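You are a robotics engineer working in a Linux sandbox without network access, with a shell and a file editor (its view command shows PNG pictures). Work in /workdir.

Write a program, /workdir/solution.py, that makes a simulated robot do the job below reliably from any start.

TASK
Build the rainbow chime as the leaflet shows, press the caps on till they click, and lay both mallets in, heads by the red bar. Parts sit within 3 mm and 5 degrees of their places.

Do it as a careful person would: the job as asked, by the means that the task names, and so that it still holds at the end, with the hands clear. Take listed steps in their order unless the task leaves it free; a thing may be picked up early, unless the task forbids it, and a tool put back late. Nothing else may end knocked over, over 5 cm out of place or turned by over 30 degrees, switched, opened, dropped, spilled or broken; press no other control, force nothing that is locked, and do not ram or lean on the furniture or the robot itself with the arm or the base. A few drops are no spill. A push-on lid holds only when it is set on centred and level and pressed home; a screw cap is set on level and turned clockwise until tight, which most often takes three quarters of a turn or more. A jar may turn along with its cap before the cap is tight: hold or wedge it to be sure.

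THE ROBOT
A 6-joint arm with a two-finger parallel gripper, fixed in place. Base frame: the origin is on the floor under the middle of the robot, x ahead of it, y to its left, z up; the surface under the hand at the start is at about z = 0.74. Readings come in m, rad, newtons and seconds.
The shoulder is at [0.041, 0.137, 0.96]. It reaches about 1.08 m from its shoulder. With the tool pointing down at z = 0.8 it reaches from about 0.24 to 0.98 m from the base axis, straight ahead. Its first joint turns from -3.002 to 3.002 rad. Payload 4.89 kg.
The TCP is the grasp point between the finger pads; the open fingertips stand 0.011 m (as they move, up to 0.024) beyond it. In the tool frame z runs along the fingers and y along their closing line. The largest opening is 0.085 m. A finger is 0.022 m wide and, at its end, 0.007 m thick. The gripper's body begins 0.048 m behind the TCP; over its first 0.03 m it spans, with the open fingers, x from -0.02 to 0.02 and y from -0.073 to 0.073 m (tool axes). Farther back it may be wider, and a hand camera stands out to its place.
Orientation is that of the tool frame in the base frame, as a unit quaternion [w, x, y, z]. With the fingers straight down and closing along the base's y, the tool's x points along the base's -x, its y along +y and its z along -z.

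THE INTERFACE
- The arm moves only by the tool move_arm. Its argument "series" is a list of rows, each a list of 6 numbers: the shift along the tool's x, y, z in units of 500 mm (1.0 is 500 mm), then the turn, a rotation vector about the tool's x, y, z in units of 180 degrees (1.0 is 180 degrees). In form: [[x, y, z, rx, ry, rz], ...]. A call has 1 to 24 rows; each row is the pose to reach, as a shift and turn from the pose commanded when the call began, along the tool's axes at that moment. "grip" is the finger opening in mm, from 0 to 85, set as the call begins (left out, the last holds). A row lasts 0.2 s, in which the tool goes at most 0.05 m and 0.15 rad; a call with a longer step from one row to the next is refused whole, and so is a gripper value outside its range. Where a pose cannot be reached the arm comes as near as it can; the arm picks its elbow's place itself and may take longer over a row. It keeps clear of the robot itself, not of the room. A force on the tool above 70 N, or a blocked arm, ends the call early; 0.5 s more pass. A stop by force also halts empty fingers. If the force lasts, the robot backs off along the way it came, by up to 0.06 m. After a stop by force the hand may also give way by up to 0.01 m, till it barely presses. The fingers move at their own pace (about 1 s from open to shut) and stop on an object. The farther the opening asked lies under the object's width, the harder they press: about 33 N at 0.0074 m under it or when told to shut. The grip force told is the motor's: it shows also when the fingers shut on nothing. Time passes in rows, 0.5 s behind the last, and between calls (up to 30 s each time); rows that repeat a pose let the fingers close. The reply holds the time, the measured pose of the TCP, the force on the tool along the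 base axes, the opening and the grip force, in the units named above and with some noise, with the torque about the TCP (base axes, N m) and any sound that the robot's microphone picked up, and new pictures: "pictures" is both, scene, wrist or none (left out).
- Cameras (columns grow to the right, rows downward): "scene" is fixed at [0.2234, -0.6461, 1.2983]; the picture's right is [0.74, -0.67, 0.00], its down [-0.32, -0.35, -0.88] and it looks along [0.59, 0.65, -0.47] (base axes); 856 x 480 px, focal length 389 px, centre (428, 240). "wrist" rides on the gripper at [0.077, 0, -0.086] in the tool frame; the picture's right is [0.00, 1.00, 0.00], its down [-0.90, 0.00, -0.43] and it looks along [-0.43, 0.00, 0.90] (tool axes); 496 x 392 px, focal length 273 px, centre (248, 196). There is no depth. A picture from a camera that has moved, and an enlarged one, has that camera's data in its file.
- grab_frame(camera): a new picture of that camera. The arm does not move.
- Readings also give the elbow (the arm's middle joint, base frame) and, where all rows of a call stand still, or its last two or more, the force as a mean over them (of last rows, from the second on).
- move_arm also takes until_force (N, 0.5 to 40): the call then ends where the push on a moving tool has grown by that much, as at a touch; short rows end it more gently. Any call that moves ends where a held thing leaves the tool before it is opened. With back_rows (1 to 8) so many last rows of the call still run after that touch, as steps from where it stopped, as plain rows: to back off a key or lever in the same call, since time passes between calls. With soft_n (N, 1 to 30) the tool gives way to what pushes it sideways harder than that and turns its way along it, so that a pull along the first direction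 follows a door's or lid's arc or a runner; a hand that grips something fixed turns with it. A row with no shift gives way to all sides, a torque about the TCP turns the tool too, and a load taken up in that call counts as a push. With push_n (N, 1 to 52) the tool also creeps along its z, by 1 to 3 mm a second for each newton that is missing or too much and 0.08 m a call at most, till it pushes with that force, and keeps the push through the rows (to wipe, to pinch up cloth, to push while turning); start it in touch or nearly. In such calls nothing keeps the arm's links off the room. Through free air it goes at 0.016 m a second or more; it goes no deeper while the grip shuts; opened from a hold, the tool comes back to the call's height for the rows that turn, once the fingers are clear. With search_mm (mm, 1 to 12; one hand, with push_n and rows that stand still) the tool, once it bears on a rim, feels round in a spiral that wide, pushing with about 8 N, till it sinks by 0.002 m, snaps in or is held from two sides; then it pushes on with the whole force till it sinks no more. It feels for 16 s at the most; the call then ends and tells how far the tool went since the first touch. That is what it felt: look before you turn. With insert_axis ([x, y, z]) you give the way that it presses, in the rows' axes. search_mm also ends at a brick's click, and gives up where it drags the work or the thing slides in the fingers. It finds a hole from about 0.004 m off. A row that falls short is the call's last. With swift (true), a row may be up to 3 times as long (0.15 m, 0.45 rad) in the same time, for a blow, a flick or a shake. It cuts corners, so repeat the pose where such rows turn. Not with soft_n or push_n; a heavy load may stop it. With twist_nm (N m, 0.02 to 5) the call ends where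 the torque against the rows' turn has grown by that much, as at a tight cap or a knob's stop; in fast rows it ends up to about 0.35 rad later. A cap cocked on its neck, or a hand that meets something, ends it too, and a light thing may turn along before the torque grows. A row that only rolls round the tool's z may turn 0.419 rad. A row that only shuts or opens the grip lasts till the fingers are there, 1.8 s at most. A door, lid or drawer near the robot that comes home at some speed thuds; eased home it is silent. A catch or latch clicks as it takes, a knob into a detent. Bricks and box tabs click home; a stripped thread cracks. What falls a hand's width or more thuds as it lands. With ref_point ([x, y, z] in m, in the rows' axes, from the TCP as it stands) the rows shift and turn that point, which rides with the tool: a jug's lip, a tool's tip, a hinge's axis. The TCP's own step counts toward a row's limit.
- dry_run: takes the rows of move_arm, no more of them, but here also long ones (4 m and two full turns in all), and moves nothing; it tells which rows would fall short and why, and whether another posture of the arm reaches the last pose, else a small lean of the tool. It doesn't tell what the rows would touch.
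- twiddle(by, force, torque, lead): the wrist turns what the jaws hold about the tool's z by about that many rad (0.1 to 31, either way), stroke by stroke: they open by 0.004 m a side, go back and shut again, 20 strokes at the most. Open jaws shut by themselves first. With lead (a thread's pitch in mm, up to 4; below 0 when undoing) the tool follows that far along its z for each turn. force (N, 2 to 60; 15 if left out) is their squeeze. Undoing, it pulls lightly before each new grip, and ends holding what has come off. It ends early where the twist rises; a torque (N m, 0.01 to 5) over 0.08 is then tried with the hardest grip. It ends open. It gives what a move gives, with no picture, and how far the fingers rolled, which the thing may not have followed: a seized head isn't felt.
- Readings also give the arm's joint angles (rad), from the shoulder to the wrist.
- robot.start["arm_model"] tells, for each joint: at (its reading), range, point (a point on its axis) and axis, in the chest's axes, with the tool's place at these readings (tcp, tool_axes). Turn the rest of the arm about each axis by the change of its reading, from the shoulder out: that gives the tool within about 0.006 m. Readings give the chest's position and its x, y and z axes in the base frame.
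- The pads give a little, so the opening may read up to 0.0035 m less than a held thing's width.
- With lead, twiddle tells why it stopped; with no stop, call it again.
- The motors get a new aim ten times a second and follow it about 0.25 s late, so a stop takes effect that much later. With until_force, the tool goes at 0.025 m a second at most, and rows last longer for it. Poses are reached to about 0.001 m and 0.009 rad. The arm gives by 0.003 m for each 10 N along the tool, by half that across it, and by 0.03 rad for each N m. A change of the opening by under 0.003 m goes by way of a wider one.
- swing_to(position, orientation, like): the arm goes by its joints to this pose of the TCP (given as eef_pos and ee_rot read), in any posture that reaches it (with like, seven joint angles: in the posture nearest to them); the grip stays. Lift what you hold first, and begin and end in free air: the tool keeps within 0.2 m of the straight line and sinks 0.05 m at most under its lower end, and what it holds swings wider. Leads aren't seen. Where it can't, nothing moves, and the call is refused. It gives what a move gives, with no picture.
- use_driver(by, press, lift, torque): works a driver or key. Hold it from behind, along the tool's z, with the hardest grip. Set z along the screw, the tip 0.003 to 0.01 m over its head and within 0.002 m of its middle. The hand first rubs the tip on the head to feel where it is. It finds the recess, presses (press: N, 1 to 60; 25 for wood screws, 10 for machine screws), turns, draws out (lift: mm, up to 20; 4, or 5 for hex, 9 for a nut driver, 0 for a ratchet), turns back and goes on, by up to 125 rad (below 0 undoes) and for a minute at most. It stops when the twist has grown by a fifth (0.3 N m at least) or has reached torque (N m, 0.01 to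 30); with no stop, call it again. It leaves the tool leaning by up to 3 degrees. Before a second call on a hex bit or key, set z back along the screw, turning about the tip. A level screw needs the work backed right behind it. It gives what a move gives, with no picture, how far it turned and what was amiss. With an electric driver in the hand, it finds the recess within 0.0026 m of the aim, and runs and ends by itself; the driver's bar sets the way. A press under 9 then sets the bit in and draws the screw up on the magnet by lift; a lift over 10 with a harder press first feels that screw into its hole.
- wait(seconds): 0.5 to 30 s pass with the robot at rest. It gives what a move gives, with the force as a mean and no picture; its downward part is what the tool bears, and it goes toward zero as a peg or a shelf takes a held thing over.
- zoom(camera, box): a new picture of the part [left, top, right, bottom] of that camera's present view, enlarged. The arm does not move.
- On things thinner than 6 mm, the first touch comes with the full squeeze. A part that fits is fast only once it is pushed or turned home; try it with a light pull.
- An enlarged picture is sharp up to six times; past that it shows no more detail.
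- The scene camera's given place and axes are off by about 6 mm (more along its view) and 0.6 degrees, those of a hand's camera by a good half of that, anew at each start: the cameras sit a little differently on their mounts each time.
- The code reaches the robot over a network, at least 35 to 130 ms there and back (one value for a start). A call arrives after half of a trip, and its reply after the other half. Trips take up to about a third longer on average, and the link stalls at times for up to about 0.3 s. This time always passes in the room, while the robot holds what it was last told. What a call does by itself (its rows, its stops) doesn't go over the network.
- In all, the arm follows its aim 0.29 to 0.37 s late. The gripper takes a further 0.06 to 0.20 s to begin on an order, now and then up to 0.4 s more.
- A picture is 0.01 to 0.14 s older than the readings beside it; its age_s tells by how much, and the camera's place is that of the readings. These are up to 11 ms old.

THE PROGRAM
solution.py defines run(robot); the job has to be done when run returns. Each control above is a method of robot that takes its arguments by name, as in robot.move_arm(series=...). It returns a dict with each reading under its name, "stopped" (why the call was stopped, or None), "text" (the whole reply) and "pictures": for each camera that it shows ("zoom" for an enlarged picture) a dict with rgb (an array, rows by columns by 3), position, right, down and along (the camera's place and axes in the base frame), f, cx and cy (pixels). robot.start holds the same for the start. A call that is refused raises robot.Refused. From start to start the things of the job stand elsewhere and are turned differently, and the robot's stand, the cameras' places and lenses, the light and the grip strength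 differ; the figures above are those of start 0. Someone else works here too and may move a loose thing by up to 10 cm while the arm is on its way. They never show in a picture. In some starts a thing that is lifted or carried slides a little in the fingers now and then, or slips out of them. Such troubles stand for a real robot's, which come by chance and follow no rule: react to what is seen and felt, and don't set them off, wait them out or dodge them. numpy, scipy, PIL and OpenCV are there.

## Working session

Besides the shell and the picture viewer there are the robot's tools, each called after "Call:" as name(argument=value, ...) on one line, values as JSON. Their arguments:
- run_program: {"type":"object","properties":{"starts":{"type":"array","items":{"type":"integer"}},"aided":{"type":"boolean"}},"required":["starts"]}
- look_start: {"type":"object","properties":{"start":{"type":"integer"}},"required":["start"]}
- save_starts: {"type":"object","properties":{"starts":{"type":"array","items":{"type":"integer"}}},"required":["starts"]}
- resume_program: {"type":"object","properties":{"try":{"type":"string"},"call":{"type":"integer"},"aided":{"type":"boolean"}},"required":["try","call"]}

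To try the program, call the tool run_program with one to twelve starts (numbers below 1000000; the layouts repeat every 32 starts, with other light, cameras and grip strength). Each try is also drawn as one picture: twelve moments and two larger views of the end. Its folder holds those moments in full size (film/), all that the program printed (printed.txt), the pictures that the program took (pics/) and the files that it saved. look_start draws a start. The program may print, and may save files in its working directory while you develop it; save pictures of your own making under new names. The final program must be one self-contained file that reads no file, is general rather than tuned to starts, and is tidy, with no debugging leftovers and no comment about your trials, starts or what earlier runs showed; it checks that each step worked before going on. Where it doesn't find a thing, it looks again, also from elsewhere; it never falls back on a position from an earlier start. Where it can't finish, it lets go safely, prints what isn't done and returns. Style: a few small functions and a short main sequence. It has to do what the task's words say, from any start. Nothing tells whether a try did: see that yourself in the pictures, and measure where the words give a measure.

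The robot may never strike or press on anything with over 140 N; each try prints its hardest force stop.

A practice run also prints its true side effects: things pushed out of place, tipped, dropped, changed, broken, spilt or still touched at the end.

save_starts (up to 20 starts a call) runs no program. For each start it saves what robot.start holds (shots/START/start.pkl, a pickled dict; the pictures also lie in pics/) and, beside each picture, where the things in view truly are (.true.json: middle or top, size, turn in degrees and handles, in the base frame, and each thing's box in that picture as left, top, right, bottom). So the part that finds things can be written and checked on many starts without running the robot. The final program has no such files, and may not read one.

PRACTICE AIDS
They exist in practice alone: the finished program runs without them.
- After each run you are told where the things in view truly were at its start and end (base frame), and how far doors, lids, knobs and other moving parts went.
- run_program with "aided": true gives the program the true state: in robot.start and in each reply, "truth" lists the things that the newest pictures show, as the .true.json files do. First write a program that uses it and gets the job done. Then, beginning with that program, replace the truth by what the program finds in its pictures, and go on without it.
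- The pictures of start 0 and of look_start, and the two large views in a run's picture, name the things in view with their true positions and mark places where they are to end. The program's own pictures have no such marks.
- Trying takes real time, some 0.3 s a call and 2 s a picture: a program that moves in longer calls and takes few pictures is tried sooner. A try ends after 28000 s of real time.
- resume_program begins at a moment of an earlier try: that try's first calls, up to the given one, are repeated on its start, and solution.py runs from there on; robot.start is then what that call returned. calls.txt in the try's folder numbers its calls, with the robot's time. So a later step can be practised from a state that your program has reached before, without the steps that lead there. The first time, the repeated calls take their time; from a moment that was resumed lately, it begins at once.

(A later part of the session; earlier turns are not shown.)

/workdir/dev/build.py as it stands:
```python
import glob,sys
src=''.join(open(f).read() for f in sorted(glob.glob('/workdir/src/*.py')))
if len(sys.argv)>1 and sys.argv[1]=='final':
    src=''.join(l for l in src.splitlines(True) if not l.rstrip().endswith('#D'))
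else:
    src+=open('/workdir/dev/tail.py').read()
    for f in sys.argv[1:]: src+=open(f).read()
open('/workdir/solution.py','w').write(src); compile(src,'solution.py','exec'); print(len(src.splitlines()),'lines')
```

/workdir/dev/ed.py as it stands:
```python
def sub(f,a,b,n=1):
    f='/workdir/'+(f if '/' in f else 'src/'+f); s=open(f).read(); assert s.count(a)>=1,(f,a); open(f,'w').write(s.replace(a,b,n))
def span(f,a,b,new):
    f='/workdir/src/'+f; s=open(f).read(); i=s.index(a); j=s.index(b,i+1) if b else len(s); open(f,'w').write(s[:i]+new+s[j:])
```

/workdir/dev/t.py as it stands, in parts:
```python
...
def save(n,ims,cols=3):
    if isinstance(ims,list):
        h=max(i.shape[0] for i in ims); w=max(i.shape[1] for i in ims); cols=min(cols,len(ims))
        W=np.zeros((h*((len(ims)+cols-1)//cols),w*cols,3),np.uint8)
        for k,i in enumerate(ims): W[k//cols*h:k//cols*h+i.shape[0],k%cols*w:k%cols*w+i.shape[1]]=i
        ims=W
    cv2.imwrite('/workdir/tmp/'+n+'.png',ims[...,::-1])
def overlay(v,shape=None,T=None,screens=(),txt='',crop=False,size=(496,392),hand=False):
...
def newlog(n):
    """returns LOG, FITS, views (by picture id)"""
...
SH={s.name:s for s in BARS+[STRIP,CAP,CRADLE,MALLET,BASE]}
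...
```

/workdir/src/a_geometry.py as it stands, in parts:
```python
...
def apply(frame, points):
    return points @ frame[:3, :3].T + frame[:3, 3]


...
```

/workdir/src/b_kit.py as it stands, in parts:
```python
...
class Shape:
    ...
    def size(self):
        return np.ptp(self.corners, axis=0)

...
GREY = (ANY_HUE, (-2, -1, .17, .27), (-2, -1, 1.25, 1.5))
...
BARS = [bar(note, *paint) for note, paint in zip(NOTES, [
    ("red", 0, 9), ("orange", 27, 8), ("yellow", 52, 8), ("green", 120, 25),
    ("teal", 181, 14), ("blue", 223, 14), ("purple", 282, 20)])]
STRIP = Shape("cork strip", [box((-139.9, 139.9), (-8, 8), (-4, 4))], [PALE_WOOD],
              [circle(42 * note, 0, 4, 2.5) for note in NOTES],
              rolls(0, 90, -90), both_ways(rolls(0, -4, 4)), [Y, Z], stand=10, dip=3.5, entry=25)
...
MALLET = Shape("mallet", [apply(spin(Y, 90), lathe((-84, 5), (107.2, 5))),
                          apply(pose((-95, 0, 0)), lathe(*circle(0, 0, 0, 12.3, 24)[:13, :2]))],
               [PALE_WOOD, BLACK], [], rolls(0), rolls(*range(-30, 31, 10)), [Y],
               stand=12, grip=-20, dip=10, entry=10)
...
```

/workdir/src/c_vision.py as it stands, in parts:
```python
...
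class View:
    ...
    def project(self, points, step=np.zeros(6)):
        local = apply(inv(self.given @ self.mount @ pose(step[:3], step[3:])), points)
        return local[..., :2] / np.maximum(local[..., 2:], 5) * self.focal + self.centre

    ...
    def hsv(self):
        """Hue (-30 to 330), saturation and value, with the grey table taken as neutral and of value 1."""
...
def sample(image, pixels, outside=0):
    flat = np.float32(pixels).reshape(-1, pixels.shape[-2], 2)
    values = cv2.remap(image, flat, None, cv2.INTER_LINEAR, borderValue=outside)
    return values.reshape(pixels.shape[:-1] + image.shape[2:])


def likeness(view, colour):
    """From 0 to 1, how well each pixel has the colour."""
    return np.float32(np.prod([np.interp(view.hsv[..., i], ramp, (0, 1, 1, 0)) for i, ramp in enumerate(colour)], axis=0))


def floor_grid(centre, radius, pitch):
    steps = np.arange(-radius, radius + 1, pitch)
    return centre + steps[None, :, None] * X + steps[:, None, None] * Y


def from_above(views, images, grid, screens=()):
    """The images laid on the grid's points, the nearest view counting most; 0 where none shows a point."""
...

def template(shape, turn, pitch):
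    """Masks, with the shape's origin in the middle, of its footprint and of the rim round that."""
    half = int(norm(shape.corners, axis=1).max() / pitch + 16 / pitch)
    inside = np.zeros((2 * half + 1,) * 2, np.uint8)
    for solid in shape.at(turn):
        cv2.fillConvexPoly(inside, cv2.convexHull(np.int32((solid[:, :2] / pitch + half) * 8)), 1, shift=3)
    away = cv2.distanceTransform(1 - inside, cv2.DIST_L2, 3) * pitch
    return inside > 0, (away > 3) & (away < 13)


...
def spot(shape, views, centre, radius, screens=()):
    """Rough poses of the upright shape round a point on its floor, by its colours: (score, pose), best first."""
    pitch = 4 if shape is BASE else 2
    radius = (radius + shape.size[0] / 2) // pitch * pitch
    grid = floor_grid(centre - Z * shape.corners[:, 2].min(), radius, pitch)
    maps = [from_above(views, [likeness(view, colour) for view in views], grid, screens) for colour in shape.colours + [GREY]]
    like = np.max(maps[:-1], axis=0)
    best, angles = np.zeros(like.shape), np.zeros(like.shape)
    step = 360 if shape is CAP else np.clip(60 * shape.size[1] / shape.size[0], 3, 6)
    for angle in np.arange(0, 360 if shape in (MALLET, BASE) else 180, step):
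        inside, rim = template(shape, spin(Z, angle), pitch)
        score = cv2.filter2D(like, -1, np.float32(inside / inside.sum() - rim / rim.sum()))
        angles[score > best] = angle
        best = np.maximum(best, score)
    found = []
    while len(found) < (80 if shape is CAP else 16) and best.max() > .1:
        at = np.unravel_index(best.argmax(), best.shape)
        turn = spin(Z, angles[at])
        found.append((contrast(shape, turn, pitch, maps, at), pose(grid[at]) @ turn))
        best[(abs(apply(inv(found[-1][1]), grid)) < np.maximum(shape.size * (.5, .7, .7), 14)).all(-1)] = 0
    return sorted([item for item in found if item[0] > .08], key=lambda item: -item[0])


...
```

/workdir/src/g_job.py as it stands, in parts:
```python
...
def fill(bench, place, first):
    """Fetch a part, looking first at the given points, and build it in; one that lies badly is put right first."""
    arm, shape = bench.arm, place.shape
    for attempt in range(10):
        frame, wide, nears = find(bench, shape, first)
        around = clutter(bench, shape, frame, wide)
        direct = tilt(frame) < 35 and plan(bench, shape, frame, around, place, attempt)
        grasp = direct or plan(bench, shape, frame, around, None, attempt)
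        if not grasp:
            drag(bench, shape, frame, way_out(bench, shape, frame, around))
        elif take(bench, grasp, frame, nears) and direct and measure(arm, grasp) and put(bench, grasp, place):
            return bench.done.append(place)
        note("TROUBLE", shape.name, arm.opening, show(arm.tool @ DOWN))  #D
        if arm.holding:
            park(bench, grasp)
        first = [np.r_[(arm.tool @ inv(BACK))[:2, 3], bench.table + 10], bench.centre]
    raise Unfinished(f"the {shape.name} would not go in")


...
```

Call:
run_program(starts=[32,33], aided=true)

```text
start 32: the program ran to its end; ended at 1248 s after 875 calls; force stops 0; side effects: none; picture: runs/014_start32/film.png
truly, at the start (base frame, m): chime base middle [0.759, 0.169, 0.769], turned -98.0 degrees; cork strip middle [0.721, -0.058, 0.754], turned -5.0 degrees; cork strip middle [0.717, -0.105, 0.754], turned -5.0 degrees; red chime bar middle [0.803, 0.462, 0.754], turned -87.0 degrees; orange chime bar middle [0.653, 0.455, 0.754], turned -87.0 degrees; yellow chime bar middle [0.903, 0.467, 0.754], turned -87.0 degrees; green chime bar middle [0.703, 0.458, 0.754], turned -87.0 degrees; teal chime bar middle [0.604, 0.453, 0.754], turned -87.0 degrees; blue chime bar middle [0.853, 0.465, 0.754], turned -87.0 degrees; purple chime bar middle [0.753, 0.46, 0.754], turned -87.0 degrees; mallet cradle middle [0.63, -0.289, 0.754], turned 133.0 degrees; mallet cradle middle [0.924, -0.261, 0.754], turned -45.0 degrees; chime mallet middle [0.538, 0.16, 0.764], turned -95.0 degrees; chime mallet middle [0.574, 0.157, 0.764], turned -95.0 degrees; pin cap middle [0.883, -0.149, 0.747], turned 121.0 degrees; pin cap middle [0.817, -0.16, 0.747], turned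 -2.0 degrees
truly, at the end (base frame, m): chime base middle [0.759, 0.169, 0.769], turned -98.0 degrees; cork strip middle [0.833, 0.158, 0.776], turned 79.0 degrees; cork strip middle [0.766, 0.168, 0.776], turned -96.0 degrees; red chime bar middle [0.817, 0.289, 0.784], turned 172.0 degrees; orange chime bar middle [0.81, 0.247, 0.784], turned 172.0 degrees; yellow chime bar middle [0.804, 0.206, 0.784], turned 172.0 degrees; green chime bar middle [0.798, 0.164, 0.784], turned 172.0 degrees; teal chime bar middle [0.793, 0.122, 0.784], turned 172.0 degrees; blue chime bar middle [0.787, 0.081, 0.784], turned 172.0 degrees; purple chime bar middle [0.781, 0.039, 0.784], turned 172.0 degrees; mallet cradle middle [0.695, 0.244, 0.764], turned 82.0 degrees; mallet cradle middle [0.677, 0.115, 0.764], turned 82.0 degrees; chime mallet middle [0.703, 0.183, 0.774], turned -98.0 degrees; chime mallet middle [0.67, 0.189, 0.774], turned -98.0 degrees; pin cap middle [0.824, 0.118, 0.797], turned 124.0 degrees; pin cap middle [0.809, 0.035, 0.797], turned 140.0 degrees
troubles 8 calls 876

start 33: the program ran to its end; ended at 356 s after 216 calls; force stops 0; side effects: none; picture: runs/014_start33/film.png
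truly, at the start (base frame, m): chime base middle [0.766, 0.028, 0.769], turned -86.0 degrees; cork strip middle [0.723, -0.177, 0.754], turned 1.0 degrees; cork strip middle [0.724, -0.224, 0.754], turned 1.0 degrees; red chime bar middle [0.764, 0.315, 0.754], turned -104.0 degrees; orange chime bar middle [0.619, 0.351, 0.754], turned -104.0 degrees; yellow chime bar middle [0.861, 0.291, 0.754], turned -104.0 degrees; green chime bar middle [0.667, 0.339, 0.754], turned -104.0 degrees; teal chime bar middle [0.57, 0.363, 0.754], turned -104.0 degrees; blue chime bar middle [0.813, 0.303, 0.754], turned -104.0 degrees; purple chime bar middle [0.716, 0.327, 0.754], turned -104.0 degrees; mallet cradle middle [0.859, -0.352, 0.754], turned 50.0 degrees; mallet cradle middle [0.746, -0.461, 0.754], turned 47.0 degrees; chime mallet middle [0.564, -0.003, 0.764], turned -86.0 degrees; chime mallet middle [0.601, 0.0, 0.764], turned -86.0 degrees; pin cap middle [0.86, -0.288, 0.747], turned 79.0 degrees; pin cap middle [0.854, -0.416, 0.747], turned -147.0 degrees
truly, at the end (base frame, m): chime base middle [0.766, 0.028, 0.769], turned -86.0 degrees; cork strip middle [0.84, 0.033, 0.776], turned -89.0 degrees; cork strip middle [0.603, -0.3, 0.748], turned 130.0 degrees; red chime bar middle [0.764, 0.315, 0.754], turned -104.0 degrees; orange chime bar middle [0.619, 0.351, 0.754], turned -104.0 degrees; green chime bar middle [0.667, 0.339, 0.754], turned -104.0 degrees; teal chime bar middle [0.57, 0.363, 0.754], turned -104.0 degrees; blue chime bar middle [0.813, 0.303, 0.754], turned -104.0 degrees; purple chime bar middle [0.716, 0.327, 0.754], turned -104.0 degrees; mallet cradle middle [0.859, -0.352, 0.754], turned 50.0 degrees; mallet cradle middle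 [0.746, -0.461, 0.754], turned 47.0 degrees; chime mallet middle [0.564, -0.003, 0.764], turned -86.0 degrees; chime mallet middle [0.599, -0.002, 0.764], turned -85.0 degrees; pin cap middle [0.86, -0.288, 0.747], turned 79.0 degrees; pin cap middle [0.854, -0.416, 0.747], turned -147.0 degrees; pin cap middle [0.679, -0.29, 0.747], turned 136.0 degrees
Stopped: the cork strip would not go in. Not built in: cork strip, red bar, orange bar, yellow bar, green bar, teal bar, blue bar, purple bar, cap, cap, cap, cap, cap, cap, cap, cradle, cradle, mallet, mallet.
troubles 10 calls 217
```

```bash
cd /workdir/runs; grep -E 'DROP|drag|TROUBLE|blocked|park|plan.*False|STOP|HEARD' 014_start32/notes.txt | cut -c1-140 | sed 's/  */ /g' | head -40; echo ======; grep -A200 DROP 014_start33/notes.txt | grep -v spot| cut -c1-140 | sed 's/  */ /g' | head -75
```

```text
 126.8 c87 p32 DROP at edge cork strip [612.2 191. 743.7 -0. -0. -98.3]
 126.8 c87 p32 drag cork strip [595.5 191. 768.7 0. -15. 0. ] [24.24 -3.53 -0.02]
 139.0 c92 p32 dragged [24.18 -2.94 3.04] [-2.1 -0.7 3.2]
 140.5 c93 p32 TROUBLE cork strip 0.0 [620.6 187.7 800.8 0.2 -15.2 -0. ]
 145.5 c100 p36 plan cork strip False
 145.5 c100 p36 drag cork strip [632.1 189.9 772.3 0. -0. 0. ] [-13.05 99.14 0. ]
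 165.4 c105 p36 dragged [-11.96 99.5 -0.47] [ 1.7 -1.2 3.6]
 166.9 c106 p36 TROUBLE cork strip 0.0 [619.8 289.9 801. 0.2 -0.1 -0.1]
 465.9 c311 p102 DROP at edge blue bar [608.2 191.8 743.5 0. 0. 81.7]
 465.9 c311 p102 drag blue bar [608.2 191.8 771.9 0. -0. 0. ] [24.24 -3.54 -0.02]
 478.1 c316 p102 dragged [23.81 -3.59 0.19] [-2.2 0.8 2.7]
 479.6 c317 p102 TROUBLE blue bar 0.0 [632.8 188.5 801. 0.3 -0. 0.1]
 484.0 c324 p106 plan blue bar False
 484.0 c324 p106 drag blue bar [632. 188.4 772.2 0. -0. 0. ] [-25.88 96.59 0. ]
 503.9 c329 p106 dragged [-25.4 96.36 -0.29] [-1. -1.2 4.4]
 505.4 c330 p106 TROUBLE blue bar 0.0 [606.7 285. 800.1 0.2 -0.3 -0. ]
 640.8 c432 p145 DROP at edge cap [612.2 191. 747.1 0. 0. 81.6]
 640.8 c432 p145 drag cap [595.5 191. 775.4 0. -15. 0. ] [24.24 -3.57 -0.02]
 651.8 c437 p145 dragged [23.27 -2.8 0.49] [-1. 0.4 2.6]
 653.3 c438 p145 TROUBLE cap 0.2 [618.7 188.4 806. 0.1 -14.9 0.1]
 743.5 c508 p166 TROUBLE cap 25.7 [ 720.4 -301.9 801.5 -0.3 0.2 -30.5]
1024.7 c721 p240 DROP at edge cradle [612.9 191.2 753.3 0. 0. 81.6]
1024.7 c721 p240 drag cradle [612.9 191.2 791.6 0. -0. 0. ] [24.24 -3.59 -0.02]
1036.0 c726 p240 dragged [22.42 -3.47 -0.43] [-2.7 -0.4 7.1]
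1037.5 c727 p240 TROUBLE cradle 0.1 [635.5 187.6 819.9 -0.1 0.1 0.3]
1181.2 c829 p276 DROP at edge mallet [607.7 191.8 752. -0. -0. -98.4]
1181.2 c829 p276 drag mallet [607.7 191.8 788.8 0. -0. 0. ] [24.24 -3.58 -0.02]
1194.5 c834 p276 dragged [ 24.45 -4.75 -11.2 ] [0.6 0.2 4.8]
1196.0 c835 p276 TROUBLE mallet 0.2 [632.1 188.2 805.1 0.2 -0.1 0.1]
======
 120.0 c89 p32 DROP at edge cork strip [618. 18.8 743.7 -0. 0. -86.3]
 120.0 c89 p32 drag cork strip [601.9 23.1 768.7 0. -15. -15. ] [24.45 1.57 -0. ]
 128.4 c93 p32 TROUBLE cork strip 0.0 [601.6 23.6 824.2 -0.1 -15.2 -15.2]
 132.9 c100 p36 inspect cork strip [621. 19.9 747.6 90. 0.1 94.2] 0.72
 132.9 c100 p36 plan cork strip False
 132.9 c100 p36 drag cork strip [621. 19.9 780.3 0. 0. -15. ] [ 9.06 -33.81 0. ]
 151.8 c104 p36 dragged [ 9.57 -32.73 -0.44] [-0.4 2.5 4.4]
 153.4 c105 p36 TROUBLE cork strip 0.0 [630.9 -13.4 809. -0.4 -0.2 -14.9]
 157.9 c112 p40 inspect cork strip [ 631.5 -4.1 748.1 -102.3 0.1 94.2] 0.77
 157.9 c112 p40 plan cork strip False
 157.9 c112 p40 drag cork strip [631.5 -4.1 781.5 0. 0. -15. ] [-2.61 19.83 0. ]
 173.3 c116 p40 dragged [-2.42 19.52 -1.75] [-0.7 -1.6 5.2]
 174.7 c117 p40 TROUBLE cork strip 0.0 [628.4 14.7 807.5 -0.3 -0. -15.2]
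 179.3 c124 p44 inspect cork strip [630.4 8.7 747.8 -97.2 0.2 94.1] 0.75
 179.3 c124 p44 plan cork strip False
 179.3 c124 p44 drag cork strip [630.4 8.7 781.3 0. 0. -15. ] [-2.61 19.83 0. ]
 195.3 c128 p44 dragged [-2.68 19.64 -1.53] [ 1.3 -2.1 4.8]
 196.8 c129 p44 TROUBLE cork strip 0.1 [626.9 29.7 807.8 -0.2 0.1 -14.9]
 201.3 c136 p48 inspect cork strip [628.6 23. 747.8 -97. 0.3 94. ] 0.74
 201.3 c136 p48 plan cork strip False
 201.3 c136 p48 drag cork strip [628.6 23. 781.6 0. 0. -15. ] [ 2.61 -19.83 0. ]
 217.4 c140 p48 dragged [ 2.01 -19.03 -1.78] [-1.1 2.8 6.1]
 218.8 c141 p48 TROUBLE cork strip 0.0 [631.3 3.5 807.7 -0.1 0.2 -14.9]
 223.3 c148 p52 inspect cork strip [630. 9.9 747.9 90.2 -0. 94.2] 0.74
 223.3 c148 p52 plan cork strip False
 223.3 c148 p52 drag cork strip [630. 9.9 780.5 0. 0. -15. ] [ 0. 20. 0.]
 239.8 c152 p52 dragged [ 0. 20.48 -0.65] [ 0.5 -1.6 4.8]
 241.2 c153 p52 TROUBLE cork strip 0.2 [628.9 31.3 808.3 -0.1 -0.1 -14.8]
 245.9 c160 p56 inspect cork strip [632.8 24.2 748.1 -98.7 0. 94.2] 0.76
 245.9 c160 p56 plan cork strip False
 245.9 c160 p56 drag cork strip [632.8 24.2 781.2 0. 0. -15. ] [ -2.61 -19.83 0. ]
 261.9 c164 p56 dragged [ -2.26 -18.78 -1.29] [0.5 2. 4.8]
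 263.4 c165 p56 TROUBLE cork strip 0.1 [628.8 4.6 808. -0.2 0.1 -15.1]
 268.1 c172 p60 inspect cork strip [631.4 9.2 748. -97.9 0. 94.2] 0.76
 268.1 c172 p60 plan cork strip False
 268.1 c172 p60 drag cork strip [631.4 9.2 781.1 0. 0. -15. ] [-2.61 19.83 0. ]
 285.1 c176 p60 dragged [-2.74 20.14 -1.29] [-2.4 -1.5 6.4]
 286.5 c177 p60 TROUBLE cork strip 0.0 [628.3 29.7 807.2 -0.2 -0.1 -15.2]
 291.1 c184 p64 inspect cork strip [630.1 21.1 747.9 90.2 -0. 94.1] 0.74
 291.1 c184 p64 plan cork strip False [626.4 98. 772.7 5.2 34.9 97.1] [-0. -0. -1.] 16.6 37.9
 304.0 c187 p65 pregrasp [ 0.51 -2.01 -0.14] 0.9 [-0.05 -0.17 0.01 0.74 -0.01 -0.04] 0.86
 311.3 c192 p65 blocked on the way down [ 1.15 -0.28 -6.55]
 312.4 c193 p65 TROUBLE cork strip 19.3 [627.6 117.9 801.1 6.1 35. 97.7]
 319.1 c200 p69 inspect cork strip [630.1 20.9 748.7 90.1 -0.2 94.2] 0.73
 319.1 c200 p69 plan cork strip False [626.4 95.7 772.5 4.7 29.9 96.5] [-0. -0. -1.] 13.7 34.1
 331.2 c203 p70 pregrasp [ 0.26 -1.92 -0.2 ] 0.92 [-0.04 -0.11 -0.02 0.66 -0.07 -0.22] 0.85
 338.1 c208 p70 gripped 8.0 30.2 [-0.7 -0.36 -0.16] [ 0.7 0.2 -0.3]
 340.0 c209 p70 TROUBLE cork strip 8.0 [627.2 96.4 801.6 5.3 30.2 96.7]
 340.0 c209 p70 park [ 661.5 -334.5 821.5 -35.6 9.8 -67. ] part [ 606.4 -291.7 784. 49.6 -14.8 -49.3] 51
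 352.1 c213 p70 parked [-1.09 0.16 -1.81] [ 0.3 -0.7 0.9]
 356.4 c216 p70 end cpu 85
```

```bash
cd /workdir/dev; python - <<'EOF'
from ed import *
sub('g_job.py','for attempt in range(10):','for attempt in range(14):')
EOF
python build.py hook_drop.py; rm -rf ../runs/013*/pics ../runs/012*/pics; df -h /workdir | tail -1
```

```text
1269 lines
/dev/vda        252G  2.2G   79G   3% /
```

Call:
run_program(starts=[33,35,37,38], aided=true)

```text
start 33: the program ran to its end; ended at 1284 s after 982 calls; force stops 0; side effects: none; picture: runs/015_start33/film.png
truly, at the start (base frame, m): chime base middle [0.766, 0.028, 0.769], turned -86.0 degrees; cork strip middle [0.723, -0.177, 0.754], turned 1.0 degrees; cork strip middle [0.724, -0.224, 0.754], turned 1.0 degrees; red chime bar middle [0.764, 0.315, 0.754], turned -104.0 degrees; orange chime bar middle [0.619, 0.351, 0.754], turned -104.0 degrees; yellow chime bar middle [0.861, 0.291, 0.754], turned -104.0 degrees; green chime bar middle [0.667, 0.339, 0.754], turned -104.0 degrees; teal chime bar middle [0.57, 0.363, 0.754], turned -104.0 degrees; blue chime bar middle [0.813, 0.303, 0.754], turned -104.0 degrees; purple chime bar middle [0.716, 0.327, 0.754], turned -104.0 degrees; mallet cradle middle [0.859, -0.352, 0.754], turned 50.0 degrees; mallet cradle middle [0.746, -0.461, 0.754], turned 47.0 degrees; chime mallet middle [0.564, -0.003, 0.764], turned -86.0 degrees; chime mallet middle [0.601, 0.0, 0.764], turned -86.0 degrees; pin cap middle [0.86, -0.288, 0.747], turned 79.0 degrees; pin cap middle [0.854, -0.416, 0.747], turned -147.0 degrees
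truly, at the end (base frame, m): chime base middle [0.772, 0.03, 0.769], turned -87.0 degrees; cork strip middle [0.846, 0.034, 0.776], turned -89.0 degrees; cork strip middle [0.778, 0.031, 0.776], turned -84.0 degrees; red chime bar middle [0.804, 0.158, 0.784], turned -176.0 degrees; orange chime bar middle [0.806, 0.117, 0.784], turned -177.0 degrees; yellow chime bar middle [0.809, 0.075, 0.784], turned 4.0 degrees; green chime bar middle [0.812, 0.033, 0.784], turned -176.0 degrees; teal chime bar middle [0.814, -0.009, 0.784], turned -176.0 degrees; blue chime bar middle [0.817, -0.05, 0.784], turned -176.0 degrees; purple chime bar middle [0.819, -0.093, 0.784], turned -176.0 degrees; mallet cradle middle [0.702, -0.039, 0.764], turned 93.0 degrees; mallet cradle middle [0.694, 0.091, 0.764], turned 93.0 degrees; chime mallet middle [0.66, 0.022, 0.767], turned -88.0 degrees; chime mallet middle [0.715, 0.033, 0.774], turned -86.0 degrees; pin cap middle [0.847, -0.049, 0.797], turned -129.0 degrees; pin cap middle [0.848, -0.091, 0.797], turned -114.0 degrees
Stopped: no loose mallet was found. Not built in: mallet.
troubles 13 calls 983

start 35: the program ran to its end; ended at 1205 s after 891 calls; force stops 0; side effects: none; picture: runs/015_start35/film.png
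truly, at the start (base frame, m): chime base middle [0.725, 0.091, 0.769], turned -89.0 degrees; cork strip middle [0.684, -0.113, 0.754], turned 1.0 degrees; cork strip middle [0.685, -0.16, 0.754], turned 1.0 degrees; red chime bar middle [0.775, 0.4, 0.754], turned -97.0 degrees; orange chime bar middle [0.626, 0.418, 0.754], turned -97.0 degrees; yellow chime bar middle [0.874, 0.389, 0.754], turned -97.0 degrees; green chime bar middle [0.676, 0.412, 0.754], turned -97.0 degrees; teal chime bar middle [0.576, 0.423, 0.754], turned -97.0 degrees; blue chime bar middle [0.825, 0.395, 0.754], turned -97.0 degrees; purple chime bar middle [0.725, 0.406, 0.754], turned -97.0 degrees; mallet cradle middle [0.514, -0.178, 0.754], turned -175.0 degrees; mallet cradle middle [0.637, -0.279, 0.754], turned -121.0 degrees; chime mallet middle [0.496, 0.104, 0.764], turned -98.0 degrees; chime mallet middle [0.532, 0.099, 0.764], turned -98.0 degrees; pin cap middle [0.871, -0.076, 0.747], turned 119.0 degrees; pin cap middle [0.874, -0.188, 0.747], turned 67.0 degrees
truly, at the end (base frame, m): chime base middle [0.725, 0.091, 0.769], turned -89.0 degrees; cork strip middle [0.799, 0.093, 0.776], turned -91.0 degrees; cork strip middle [0.731, 0.092, 0.776], turned -86.0 degrees; red chime bar middle [0.763, 0.218, 0.784], turned -179.0 degrees; orange chime bar middle [0.763, 0.176, 0.784], turned -179.0 degrees; yellow chime bar middle [0.764, 0.134, 0.784], turned -179.0 degrees; green chime bar middle [0.766, 0.092, 0.784], turned -179.0 degrees; teal chime bar middle [0.767, 0.05, 0.784], turned -179.0 degrees; blue chime bar middle [0.767, 0.008, 0.784], turned -179.0 degrees; purple chime bar middle [0.768, -0.034, 0.784], turned -179.0 degrees; mallet cradle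 middle [0.65, 0.155, 0.764], turned -89.0 degrees; mallet cradle middle [0.653, 0.024, 0.764], turned -89.0 degrees; chime mallet middle [0.669, 0.098, 0.774], turned -89.0 degrees; chime mallet middle [0.635, 0.096, 0.774], turned -89.0 degrees; pin cap middle [0.798, 0.051, 0.797], turned 122.0 degrees; pin cap middle [0.796, -0.033, 0.797], turned -157.0 degrees
troubles 12 calls 892

start 37: the program ran to its end; ended at 1303 s after 994 calls; force stops 0; side effects: none; picture: runs/015_start37/film.png
truly, at the start (base frame, m): chime base middle [0.816, 0.118, 0.769], turned -80.0 degrees; cork strip middle [0.767, -0.115, 0.754], turned -3.0 degrees; cork strip middle [0.764, -0.162, 0.754], turned -3.0 degrees; red chime bar middle [0.825, 0.382, 0.754], turned -87.0 degrees; orange chime bar middle [0.675, 0.374, 0.754], turned -87.0 degrees; yellow chime bar middle [0.925, 0.387, 0.754], turned -87.0 degrees; green chime bar middle [0.725, 0.377, 0.754], turned -87.0 degrees; teal chime bar middle [0.625, 0.372, 0.754], turned -87.0 degrees; blue chime bar middle [0.875, 0.384, 0.754], turned -87.0 degrees; purple chime bar middle [0.775, 0.379, 0.754], turned -87.0 degrees; mallet cradle middle [0.566, -0.081, 0.754], turned -10.0 degrees; mallet cradle middle [1.042, -0.268, 0.754], turned 11.0 degrees; chime mallet middle [0.605, 0.114, 0.764], turned -87.0 degrees; chime mallet middle [0.642, 0.116, 0.764], turned -87.0 degrees; pin cap middle [0.979, -0.189, 0.747], turned -33.0 degrees; pin cap middle [0.983, -0.229, 0.747], turned 67.0 degrees
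truly, at the end (base frame, m): chime base middle [0.815, 0.118, 0.769], turned -80.0 degrees; cork strip middle [0.889, 0.13, 0.776], turned -83.0 degrees; cork strip middle [0.822, 0.119, 0.776], turned -77.0 degrees; red chime bar middle [0.834, 0.25, 0.784], turned -170.0 degrees; orange chime bar middle [0.84, 0.207, 0.784], turned -170.0 degrees; yellow chime bar middle [0.848, 0.167, 0.784], turned -170.0 degrees; green chime bar middle [0.855, 0.125, 0.784], turned -170.0 degrees; teal chime bar middle [0.861, 0.084, 0.784], turned -170.0 degrees; blue chime bar middle [0.87, 0.042, 0.784], turned -170.0 degrees; purple chime bar middle [0.877, 0.001, 0.784], turned -170.0 degrees; mallet cradle middle [0.731, 0.169, 0.764], turned 100.0 degrees; mallet cradle middle [0.754, 0.041, 0.764], turned -80.0 degrees; chime mallet middle [0.723, 0.108, 0.774], turned -80.0 degrees; chime mallet middle [0.758, 0.115, 0.774], turned -80.0 degrees; pin cap middle [0.899, 0.047, 0.797], turned -19.0 degrees; pin cap middle [0.888, 0.13, 0.797], turned 81.0 degrees
troubles 12 calls 995

start 38: the program ran to its end; ended at 1373 s after 983 calls; force stops 0; side effects: none; picture: runs/015_start38/film.png
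truly, at the start (base frame, m): chime base middle [0.745, 0.079, 0.769], turned -92.0 degrees; cork strip middle [0.779, -0.139, 0.754], turned -2.0 degrees; cork strip middle [0.778, -0.186, 0.754], turned -2.0 degrees; red chime bar middle [0.771, 0.369, 0.754], turned -79.0 degrees; orange chime bar middle [0.623, 0.341, 0.754], turned -79.0 degrees; yellow chime bar middle [0.869, 0.388, 0.754], turned -79.0 degrees; green chime bar middle [0.672, 0.35, 0.754], turned -79.0 degrees; teal chime bar middle [0.574, 0.331, 0.754], turned -79.0 degrees; blue chime bar middle [0.82, 0.378, 0.754], turned -79.0 degrees; purple chime bar middle [0.721, 0.359, 0.754], turned -79.0 degrees; mallet cradle middle [0.554, -0.139, 0.754], turned 148.0 degrees; mallet cradle middle [0.674, -0.402, 0.754], turned -1.0 degrees; chime mallet middle [0.54, 0.048, 0.764], turned -92.0 degrees; chime mallet middle [0.576, 0.047, 0.764], turned -92.0 degrees; pin cap middle [0.942, -0.264, 0.747], turned 106.0 degrees; pin cap middle [0.918, -0.312, 0.747], turned -104.0 degrees
truly, at the end (base frame, m): chime base middle [0.745, 0.079, 0.769], turned -92.0 degrees; cork strip middle [0.819, 0.077, 0.776], turned 85.0 degrees; cork strip middle [0.752, 0.079, 0.776], turned -90.0 degrees; red chime bar middle [0.79, 0.204, 0.784], turned 178.0 degrees; orange chime bar middle [0.788, 0.161, 0.784], turned 178.0 degrees; yellow chime bar middle [0.786, 0.119, 0.784], turned 178.0 degrees; green chime bar middle [0.784, 0.078, 0.784], turned 178.0 degrees; teal chime bar middle [0.783, 0.036, 0.784], turned 178.0 degrees; blue chime bar middle [0.782, -0.007, 0.784], turned 178.0 degrees; purple chime bar middle [0.78, -0.048, 0.784], turned 178.0 degrees; mallet cradle middle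 [0.673, 0.147, 0.764], turned 88.0 degrees; mallet cradle middle [0.668, 0.017, 0.764], turned 88.0 degrees; chime mallet middle [0.688, 0.089, 0.774], turned -92.0 degrees; chime mallet middle [0.653, 0.09, 0.774], turned -92.0 degrees; pin cap middle [0.808, -0.049, 0.797], turned -175.0 degrees; pin cap middle [0.811, -0.008, 0.797], turned -89.0 degrees
troubles 12 calls 984
```

```bash
cd /workdir/dev; python odd.py 015 118 | grep -v -E ' felt | TROUBLE '; grep -A60 'DROP mallet' ../runs/015_start33/notes.txt | cut -c1-200 | sed 's/  */ /g' | head -24
```

```text
== 015_start33
cork   69.5 c54 p24 DROP cork strip 10 of 13 over [16. 24. 85.]
cork   74.8 c60 p28 inspect cork strip [876.1 50.1 747.2 94.2 0.2 93.6] 0.37
cork   85.4 c68 p33 inspect cork strip [881.1 51.9 742.6 -80.2 5.3 92. ] 0.48
cork   85.4 c68 p33 plan cork strip False
cork   120.7 c88 p42 inspect cork strip [ 882.5 48.8 746. -101.6 -3.8 94.9] 0.53
cork   120.7 c88 p42 plan cork strip False
cork   139.1 c98 p46 plan cork strip True
cork   139.1 c98 p46 plan cork strip False
cork   161.8 c110 p50 inspect cork strip [877.3 62.8 746.1 0. -0. 93.7] 0.49
cork   161.8 c110 p50 plan cork strip True
cork   161.8 c110 p50 plan cork strip False
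cork   173.9 c116 p54 inspect cork strip [872.2 49.8 753.1 0. -0.2 93.7] 0.39
yellow 386.8 c274 p105 DROP yellow bar 6 of 10 over [-84. 16. 84.]
yellow 425.7 c303 p117 base check [-1.54 5.79 -0.01 -0. 0. -0.16] 0.78
yellow 427.5 c305 p118 overview [-1.46 5.4 -0.02 0. -0. -0.16] 0.87
blue   547.1 c392 p142 DROP blue bar 5 of 10 over [-25. 5. 85.]
cap    654.1 c483 p180 pregrasp [ 0.11 -0.72 0.65] 0.09 [ 0. -0. 0.01 -0.02 -0. 0.33] 0.58
cap    816.1 c611 p220 DROP cap 8 of 10 over [44. 31. 82.]
cap    872.5 c662 p236 DROP cap 2 of 6 over [164. 30. 84.]
cap    885.8 c676 p245 plan cap False [ 850.9 -197.3 768.1 9.3 -39.6 33.6] [-0. -1. -0.] 6.0 13.8
cap    903.9 c684 p246 park [594.1 158.8 766.8 0. 24. 0. ] part [579.8 158.8 749.4 0. 25.9 180. ] 26
cradle 1074.4 c820 p293 DROP cradle 1 of 9 over [280. -22. 95.]
mallet 1201.5 c919 p327 DROP mallet 2 of 3 over [ -30. -131. 88.]
mallet 1279.9 c981 p358 FAILED no loose mallet was found
mallet 1283.8 c982 p358 end cpu 140 low inspects 3
== 015_start35
cork   109.5 c82 p32 DROP cork strip 2 of 12 over [167. -69. 85.]
blue   373.1 c270 p98 DROP blue bar 7 of 12 over [-13. 17. 85.]
purple 426.6 c311 p112 DROP purple bar 6 of 12 over [-21. -10. 84.]
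cap    611.7 c461 p170 DROP cap 3 of 11 over [240. 23. 85.]
cap    624.6 c475 p179 plan cap False [ 788.7 -231.5 769.9 11.9 34.4 -92.1] [0. 1. 0.] 6.0 13.8
cap    642.0 c482 p180 park [530.4 329.8 766.8 0. -30. 80. ] part [533.5 347.4 750.7 0. 24.2 80. ] 24
cap    747.3 c563 p204 DROP cap 1 of 6 over [183. 67. 85.]
cap    750.6 c569 p208 plan cap False [ 815.9 -131.9 767.3 -0.2 45. -90.2] [1. 0. 0.] 6.6 54.4
cap    770.8 c576 p209 park [551.3 283.3 766.9 0. -24. 0. ] part [565.6 283.3 749.4 110.7 0. 90. ] 111
cap    789.9 c589 p213 plan cap False [567.5 288.4 769.6 -8.1 34.7 -2.5] [-0.26 0.97 0. ] 6.3 15.0
cap    809.7 c599 p214 park [ 541.8 -310.3 766.8 0. -30. -120. ] part [ 533.6 -324.7 750.9 -6.9 24.1 -136.5] 25
cradle 942.1 c699 p253 DROP cradle 11 of 12 over [ -65. -114. 94.]
mallet 1095.3 c816 p295 DROP mallet 2 of 3 over [ -27. -131. 88.]
mallet 1109.1 c830 p303 plan mallet True [585.7 166.5 769.8 9.2 29.7 -81.6] [0. 1. 0.] 12.5 15.5
mallet 1124.3 c835 p304 blocked on the way down [ 0.51 0.8 -4.66]
mallet 1136.7 c847 p310 plan mallet True [583.9 168.8 771.5 12.5 17.6 -82.4] [0. 1. 0.] 14.3 16.3
mallet 1154.2 c855 p312 hold [-11.62 0.46 -3.56] [ 4.27 0.55 -0.14] [0.78, 0.77] 0.78 9.6
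mallet 1154.2 c855 p312 park [ 543.7 -215.8 777.4 0. 6. -40. ] part [ 597.3 -260.5 768.9 0.2 -10.2 -40.1] 10
mallet 1205.4 c891 p323 end cpu 94 low inspects 1
== 015_start37
cork   72.3 c57 p24 DROP cork strip 2 of 11 over [140. -69. 84.]
cork   76.3 c63 p28 inspect cork strip [848.2 -29.2 748.9 93.2 1. 9.8] 0.42
cork   87.3 c71 p33 plan cork strip False
red    250.7 c184 p69 DROP red bar 8 of 12 over [-147. 3. 84.]
orange 313.1 c232 p82 STOP stopped in row 1: the held thing left the tool; the commanded pose is now the measured one
yellow 377.1 c280 p98 hold [ 3.16 0.98 -0.48] [ 0.52 -0.19 2.56] [0.92, 0.92] 0.92 25.0
purple 569.6 c421 p139 DROP purple bar 9 of 12 over [92. -4. 85.]
cap    716.5 c549 p187 DROP cap 11 of 12 over [-85. 34. 83.]
cap    720.0 c555 p191 plan cap False [864.5 193.7 810.4 -4.8 23.9 95.5] [0.5 0.87 0. ] 2.4 5.8
cap    738.8 c566 p192 park [ 614. -102.6 767.2 0. -18. -20. ] part [ 624. -106.3 749.1 9.6 16.1 11.4] 19
cap    893.8 c681 p222 DROP cap 5 of 9 over [121. 19. 86.]
cradle 1063.1 c819 p273 hold [-0.68 -0.47 0.13] [0.57 0.13 3.18] [0.67] 0.67 14.0
cradle 1108.5 c849 p280 DROP cradle 11 of 13 over [ 62. -113. 87.]
mallet 1202.0 c917 p306 DROP mallet 1 of 4 over [ -33. -134. 86.]
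mallet 1302.9 c994 p335 end cpu 84 low inspects 0
== 015_start38
cork   78.0 c56 p24 DROP cork strip 10 of 12 over [ 0. 35. 84.]
cork   94.3 c70 p33 inspect cork strip [739.2 229. 752.2 102.8 -0.2 177.9] 0.38
green  362.1 c255 p91 DROP green bar 10 of 14 over [-38. -19. 80.]
purple 499.7 c354 p121 DROP purple bar 3 of 14 over [-133. -45. 85.]
cap    751.0 c545 p184 DROP cap 5 of 7 over [41. 30. 85.]
cap    759.2 c555 p190 plan cap False [925.4 -16.9 765.5 0.3 0. -1.8] [0. 0. 1.] 2.6 44.0
cap    782.4 c565 p191 park [ 585.2 -241.3 765.6 -0. -0. -40. ] part [ 585. -241.2 747.2 90. 71.3 140. ] 90
cap    800.3 c578 p195 plan cap False [ 587.3 -228.5 768. -9.8 44.6 43.5] [0.26 0.97 0. ] 7.5 14.0
cap    818.7 c586 p196 park [538.4 238.8 766.9 0. -24. 0. ] part [553. 238.8 749.6 5.8 20.7 16.1] 21
cap    923.9 c664 p218 pregrasp [ 1.48 -2.5 1.25] 0.11 [ 0. -0. 0. -0.01 0.01 0.3 ] 0.11
cap    956.2 c692 p226 DROP cap 4 of 8 over [188. 76. 86.]
cap    968.8 c706 p235 plan cap False [ 900.3 -142.6 770.7 1. 0. 75.2] [-0.26 0.97 0. ] 2.6 48.2
cap    990.1 c716 p236 park [ 612.6 -297.8 766.8 -0. -24. -60. ] part [ 616.7 -304.9 748.8 -137.1 68.5 165. ] 106
cap    1010.9 c729 p240 plan cap False [ 617.3 -312.2 768.7 7.5 39.8 -56.3] [-0.5 0.87 0. ] 6.6 13.8
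cap    1028.7 c737 p241 park [581.7 447.7 766.7 0. -30. -80. ] part [ 584.7 431.1 750.6 -10.1 16.9 -111.5] 20
cradle 1140.3 c817 p272 DROP cradle 6 of 9 over [ -35. -128. 94.]
mallet 1283.2 c919 p306 DROP mallet 0 of 4 over [ -5. -171. 83.]
mallet 1373.3 c983 p325 end cpu 103 low inspects 2
1201.5 c919 p327 DROP mallet 2 of 3 over [ -30. -131. 88.]
1201.5 c919 p327 TROUBLE mallet 35.6 [679.3 54.6 846.1 0. -6.4 -86.5]
1204.9 c921 p328 spot mallet []
1206.8 c923 p329 spot mallet []
1209.1 c925 p330 spot mallet []
1211.0 c927 p331 spot mallet [(0.19, 834.0, 12.0, 764.0)]
1213.0 c929 p332 spot mallet []
1213.0 c929 p332 spot mallet [(0.54, 602.0, 0.0, 764.0)]
1218.0 c931 p333 spot mallet []
1220.0 c933 p334 spot mallet []
1222.7 c935 p335 spot mallet []
1224.5 c937 p336 spot mallet [(0.19, 834.0, 10.0, 764.0)]
1226.6 c939 p337 spot mallet []
1248.7 c957 p346 spot mallet []
1254.0 c959 p347 spot mallet []
1255.9 c961 p348 spot mallet [(0.18, 834.0, 10.0, 764.0)]
1258.0 c963 p349 spot mallet []
1279.9 c981 p358 spot mallet []
1279.9 c981 p358 FAILED no loose mallet was found
1283.8 c982 p358 end cpu 140
```

```bash
cd /workdir/dev; cat > w1.py <<'EOF'
from t import *
ims=[]
for a in sys.argv[1:]:
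    run,name,*ids=a.split(':'); L,F,V=newlog(run); sh=SH[name]
    for i in ids:
        v=V(int(i)); ims.append(overlay(v,txt=f'{run} p{i}',size=(372,294)))
        lk=np.dstack([likeness(v,c) for c in (sh.colours*3)[:2]+[GREY]])
        ims.append(cv2.resize(np.uint8(lk*255),(372,294)))
save('m',ims,4)
EOF
python w1.py 015_start33:mallet:328:330 "015_start33:cork strip:25:47" "015_start38:cork strip:25:29"
```

```text
(no output)
```

View /workdir/tmp/m.png

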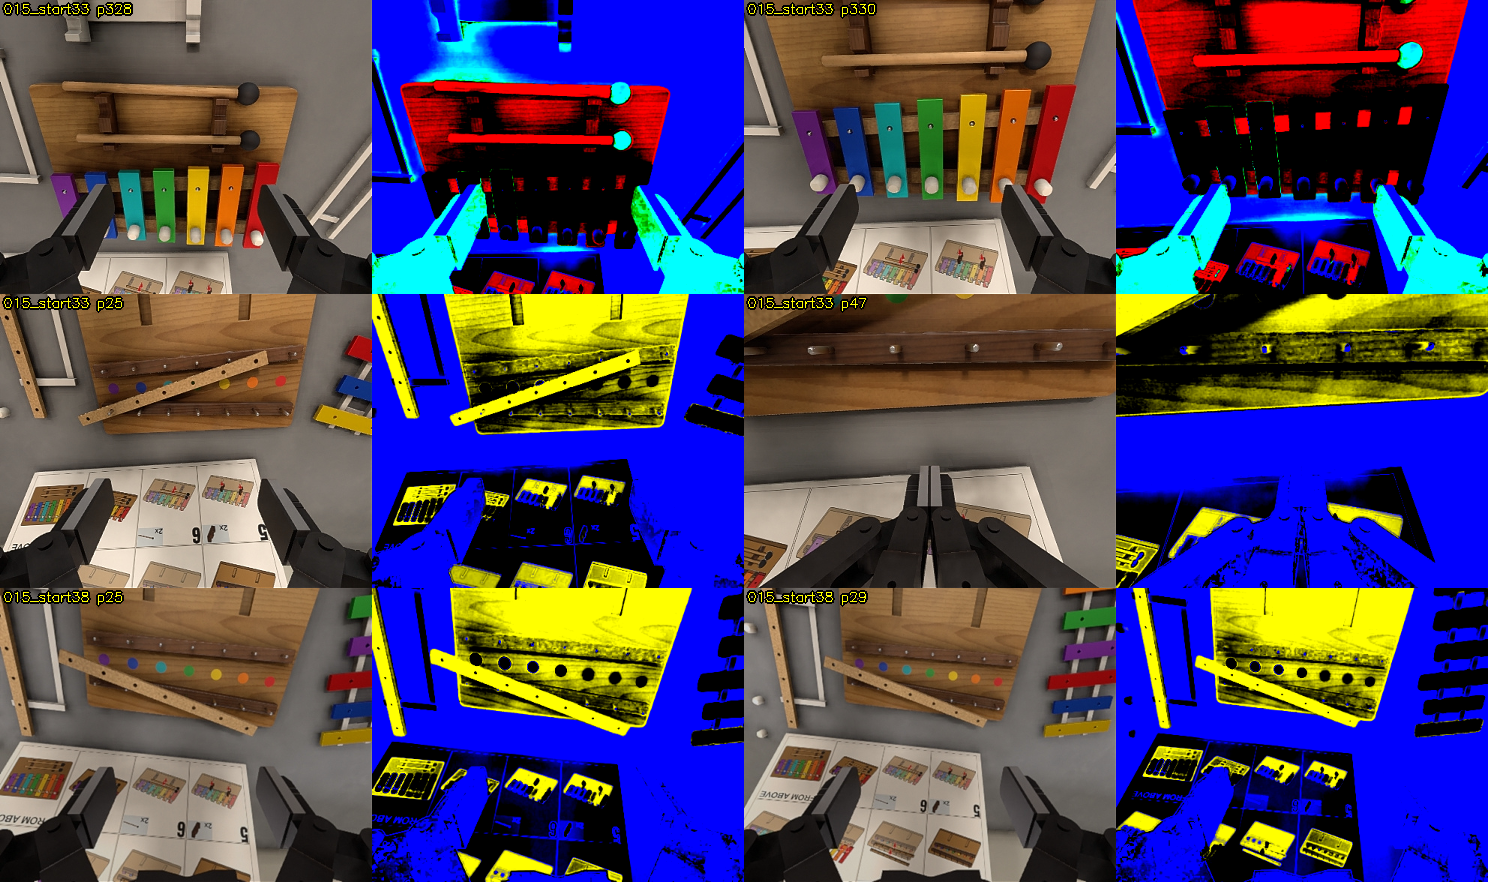

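```bash
cd /workdir/dev; cp -r ../src /workdir/tmp/src_before_tophat; python - <<'EOF'
from ed import *
sub('c_vision.py','''def template(''','''def without_ground(like, value, width):
    """A map of likeness without its areas of over width cells, but for what is brighter on them."""
    disc = cv2.getStructuringElement(cv2.MORPH_ELLIPSE, (width, width))
    ground = cv2.morphologyEx(cv2.blur(like * value, (3, 3)), cv2.MORPH_OPEN, disc)
    return like * np.clip((like * value / (ground + 1e-3) - 1.1) * 5, 0, 1)


def template(''')
sub('c_vision.py','''    like = np.max(maps[:-1], axis=0)
''','''    if shape in (STRIP, MALLET, *BARS):
        value = from_above(views, [view.hsv[..., 2] for view in views], grid, screens)
        maps[0] = without_ground(maps[0], value, int(shape.solids[0][:, 1].max() + 9))
    like = np.max(maps[:-1], axis=0)
''')
EOF
cat > w2.py <<'EOF'
from t import *
ims=[]
for a in sys.argv[1:]:
    run,name,*ids=a.split(':'); L,F,V=newlog(run); sh=SH[name]
    for i in ids:
        v=V(int(i)); base=[f for f in F if f['shape']=='base' and f['views'][-1]<=int(i) and f['out'][1]>.5][-1]['out'][0]
        c=apply(base,-40*Y)*(1,1,0)+Z*(758+sh.size[2]/2)
        grid=floor_grid(c,240,2); lk=from_above([v],[likeness(v,sh.colours[0])],grid); val=from_above([v],[v.hsv[...,2]],grid)
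        w=without_ground(lk,val,int(sh.solids[0][:,1].max()+9))
        ims+=[np.uint8(sample(v.rgb,v.project(grid))),np.uint8(np.dstack([lk*.5+w*.5,w,w])*255)]
        r=spot(sh,[v],c*(1,1,0)+Z*758,170); print(a,i,[(round(float(s),2),*f[:2,3].round().astype(int).tolist()) for s,f in r[:4]])
save('m',ims,6)
EOF
python w2.py 015_start33:mallet:328:330:331 "015_start33:cork strip:25:47" "015_start38:cork strip:25:29" "015_start35:mallet:296" "015_start37:mallet:307"
```

```text
015_start33:mallet:328:330:331 328 [(0.16, 716, 34), (0.11, 654, 22)]
015_start33:mallet:328:330:331 330 [(0.11, 714, 34)]
015_start33:mallet:328:330:331 331 [(0.09, 714, 34), (0.08, 656, 22)]
015_start33:cork strip:25:47 25 [(0.3, 724, -219), (0.26, 820, -25), (0.26, 872, 47), (0.18, 784, 173)]
015_start33:cork strip:25:47 47 [(0.23, 870, 57), (0.12, 820, 75)]
015_start38:cork strip:25:29 25 [(0.36, 857, -183), (0.23, 821, 25), (0.21, 853, 63), (0.16, 723, 225)]
015_start38:cork strip:25:29 29 [(0.6, 805, -183), (0.23, 821, 29), (0.22, 853, 63), (0.19, 733, 225)]
015_start35:mallet:296 296 [(0.2, 673, 100)]
015_start37:mallet:307 307 [(0.38, 643, 114)]
```

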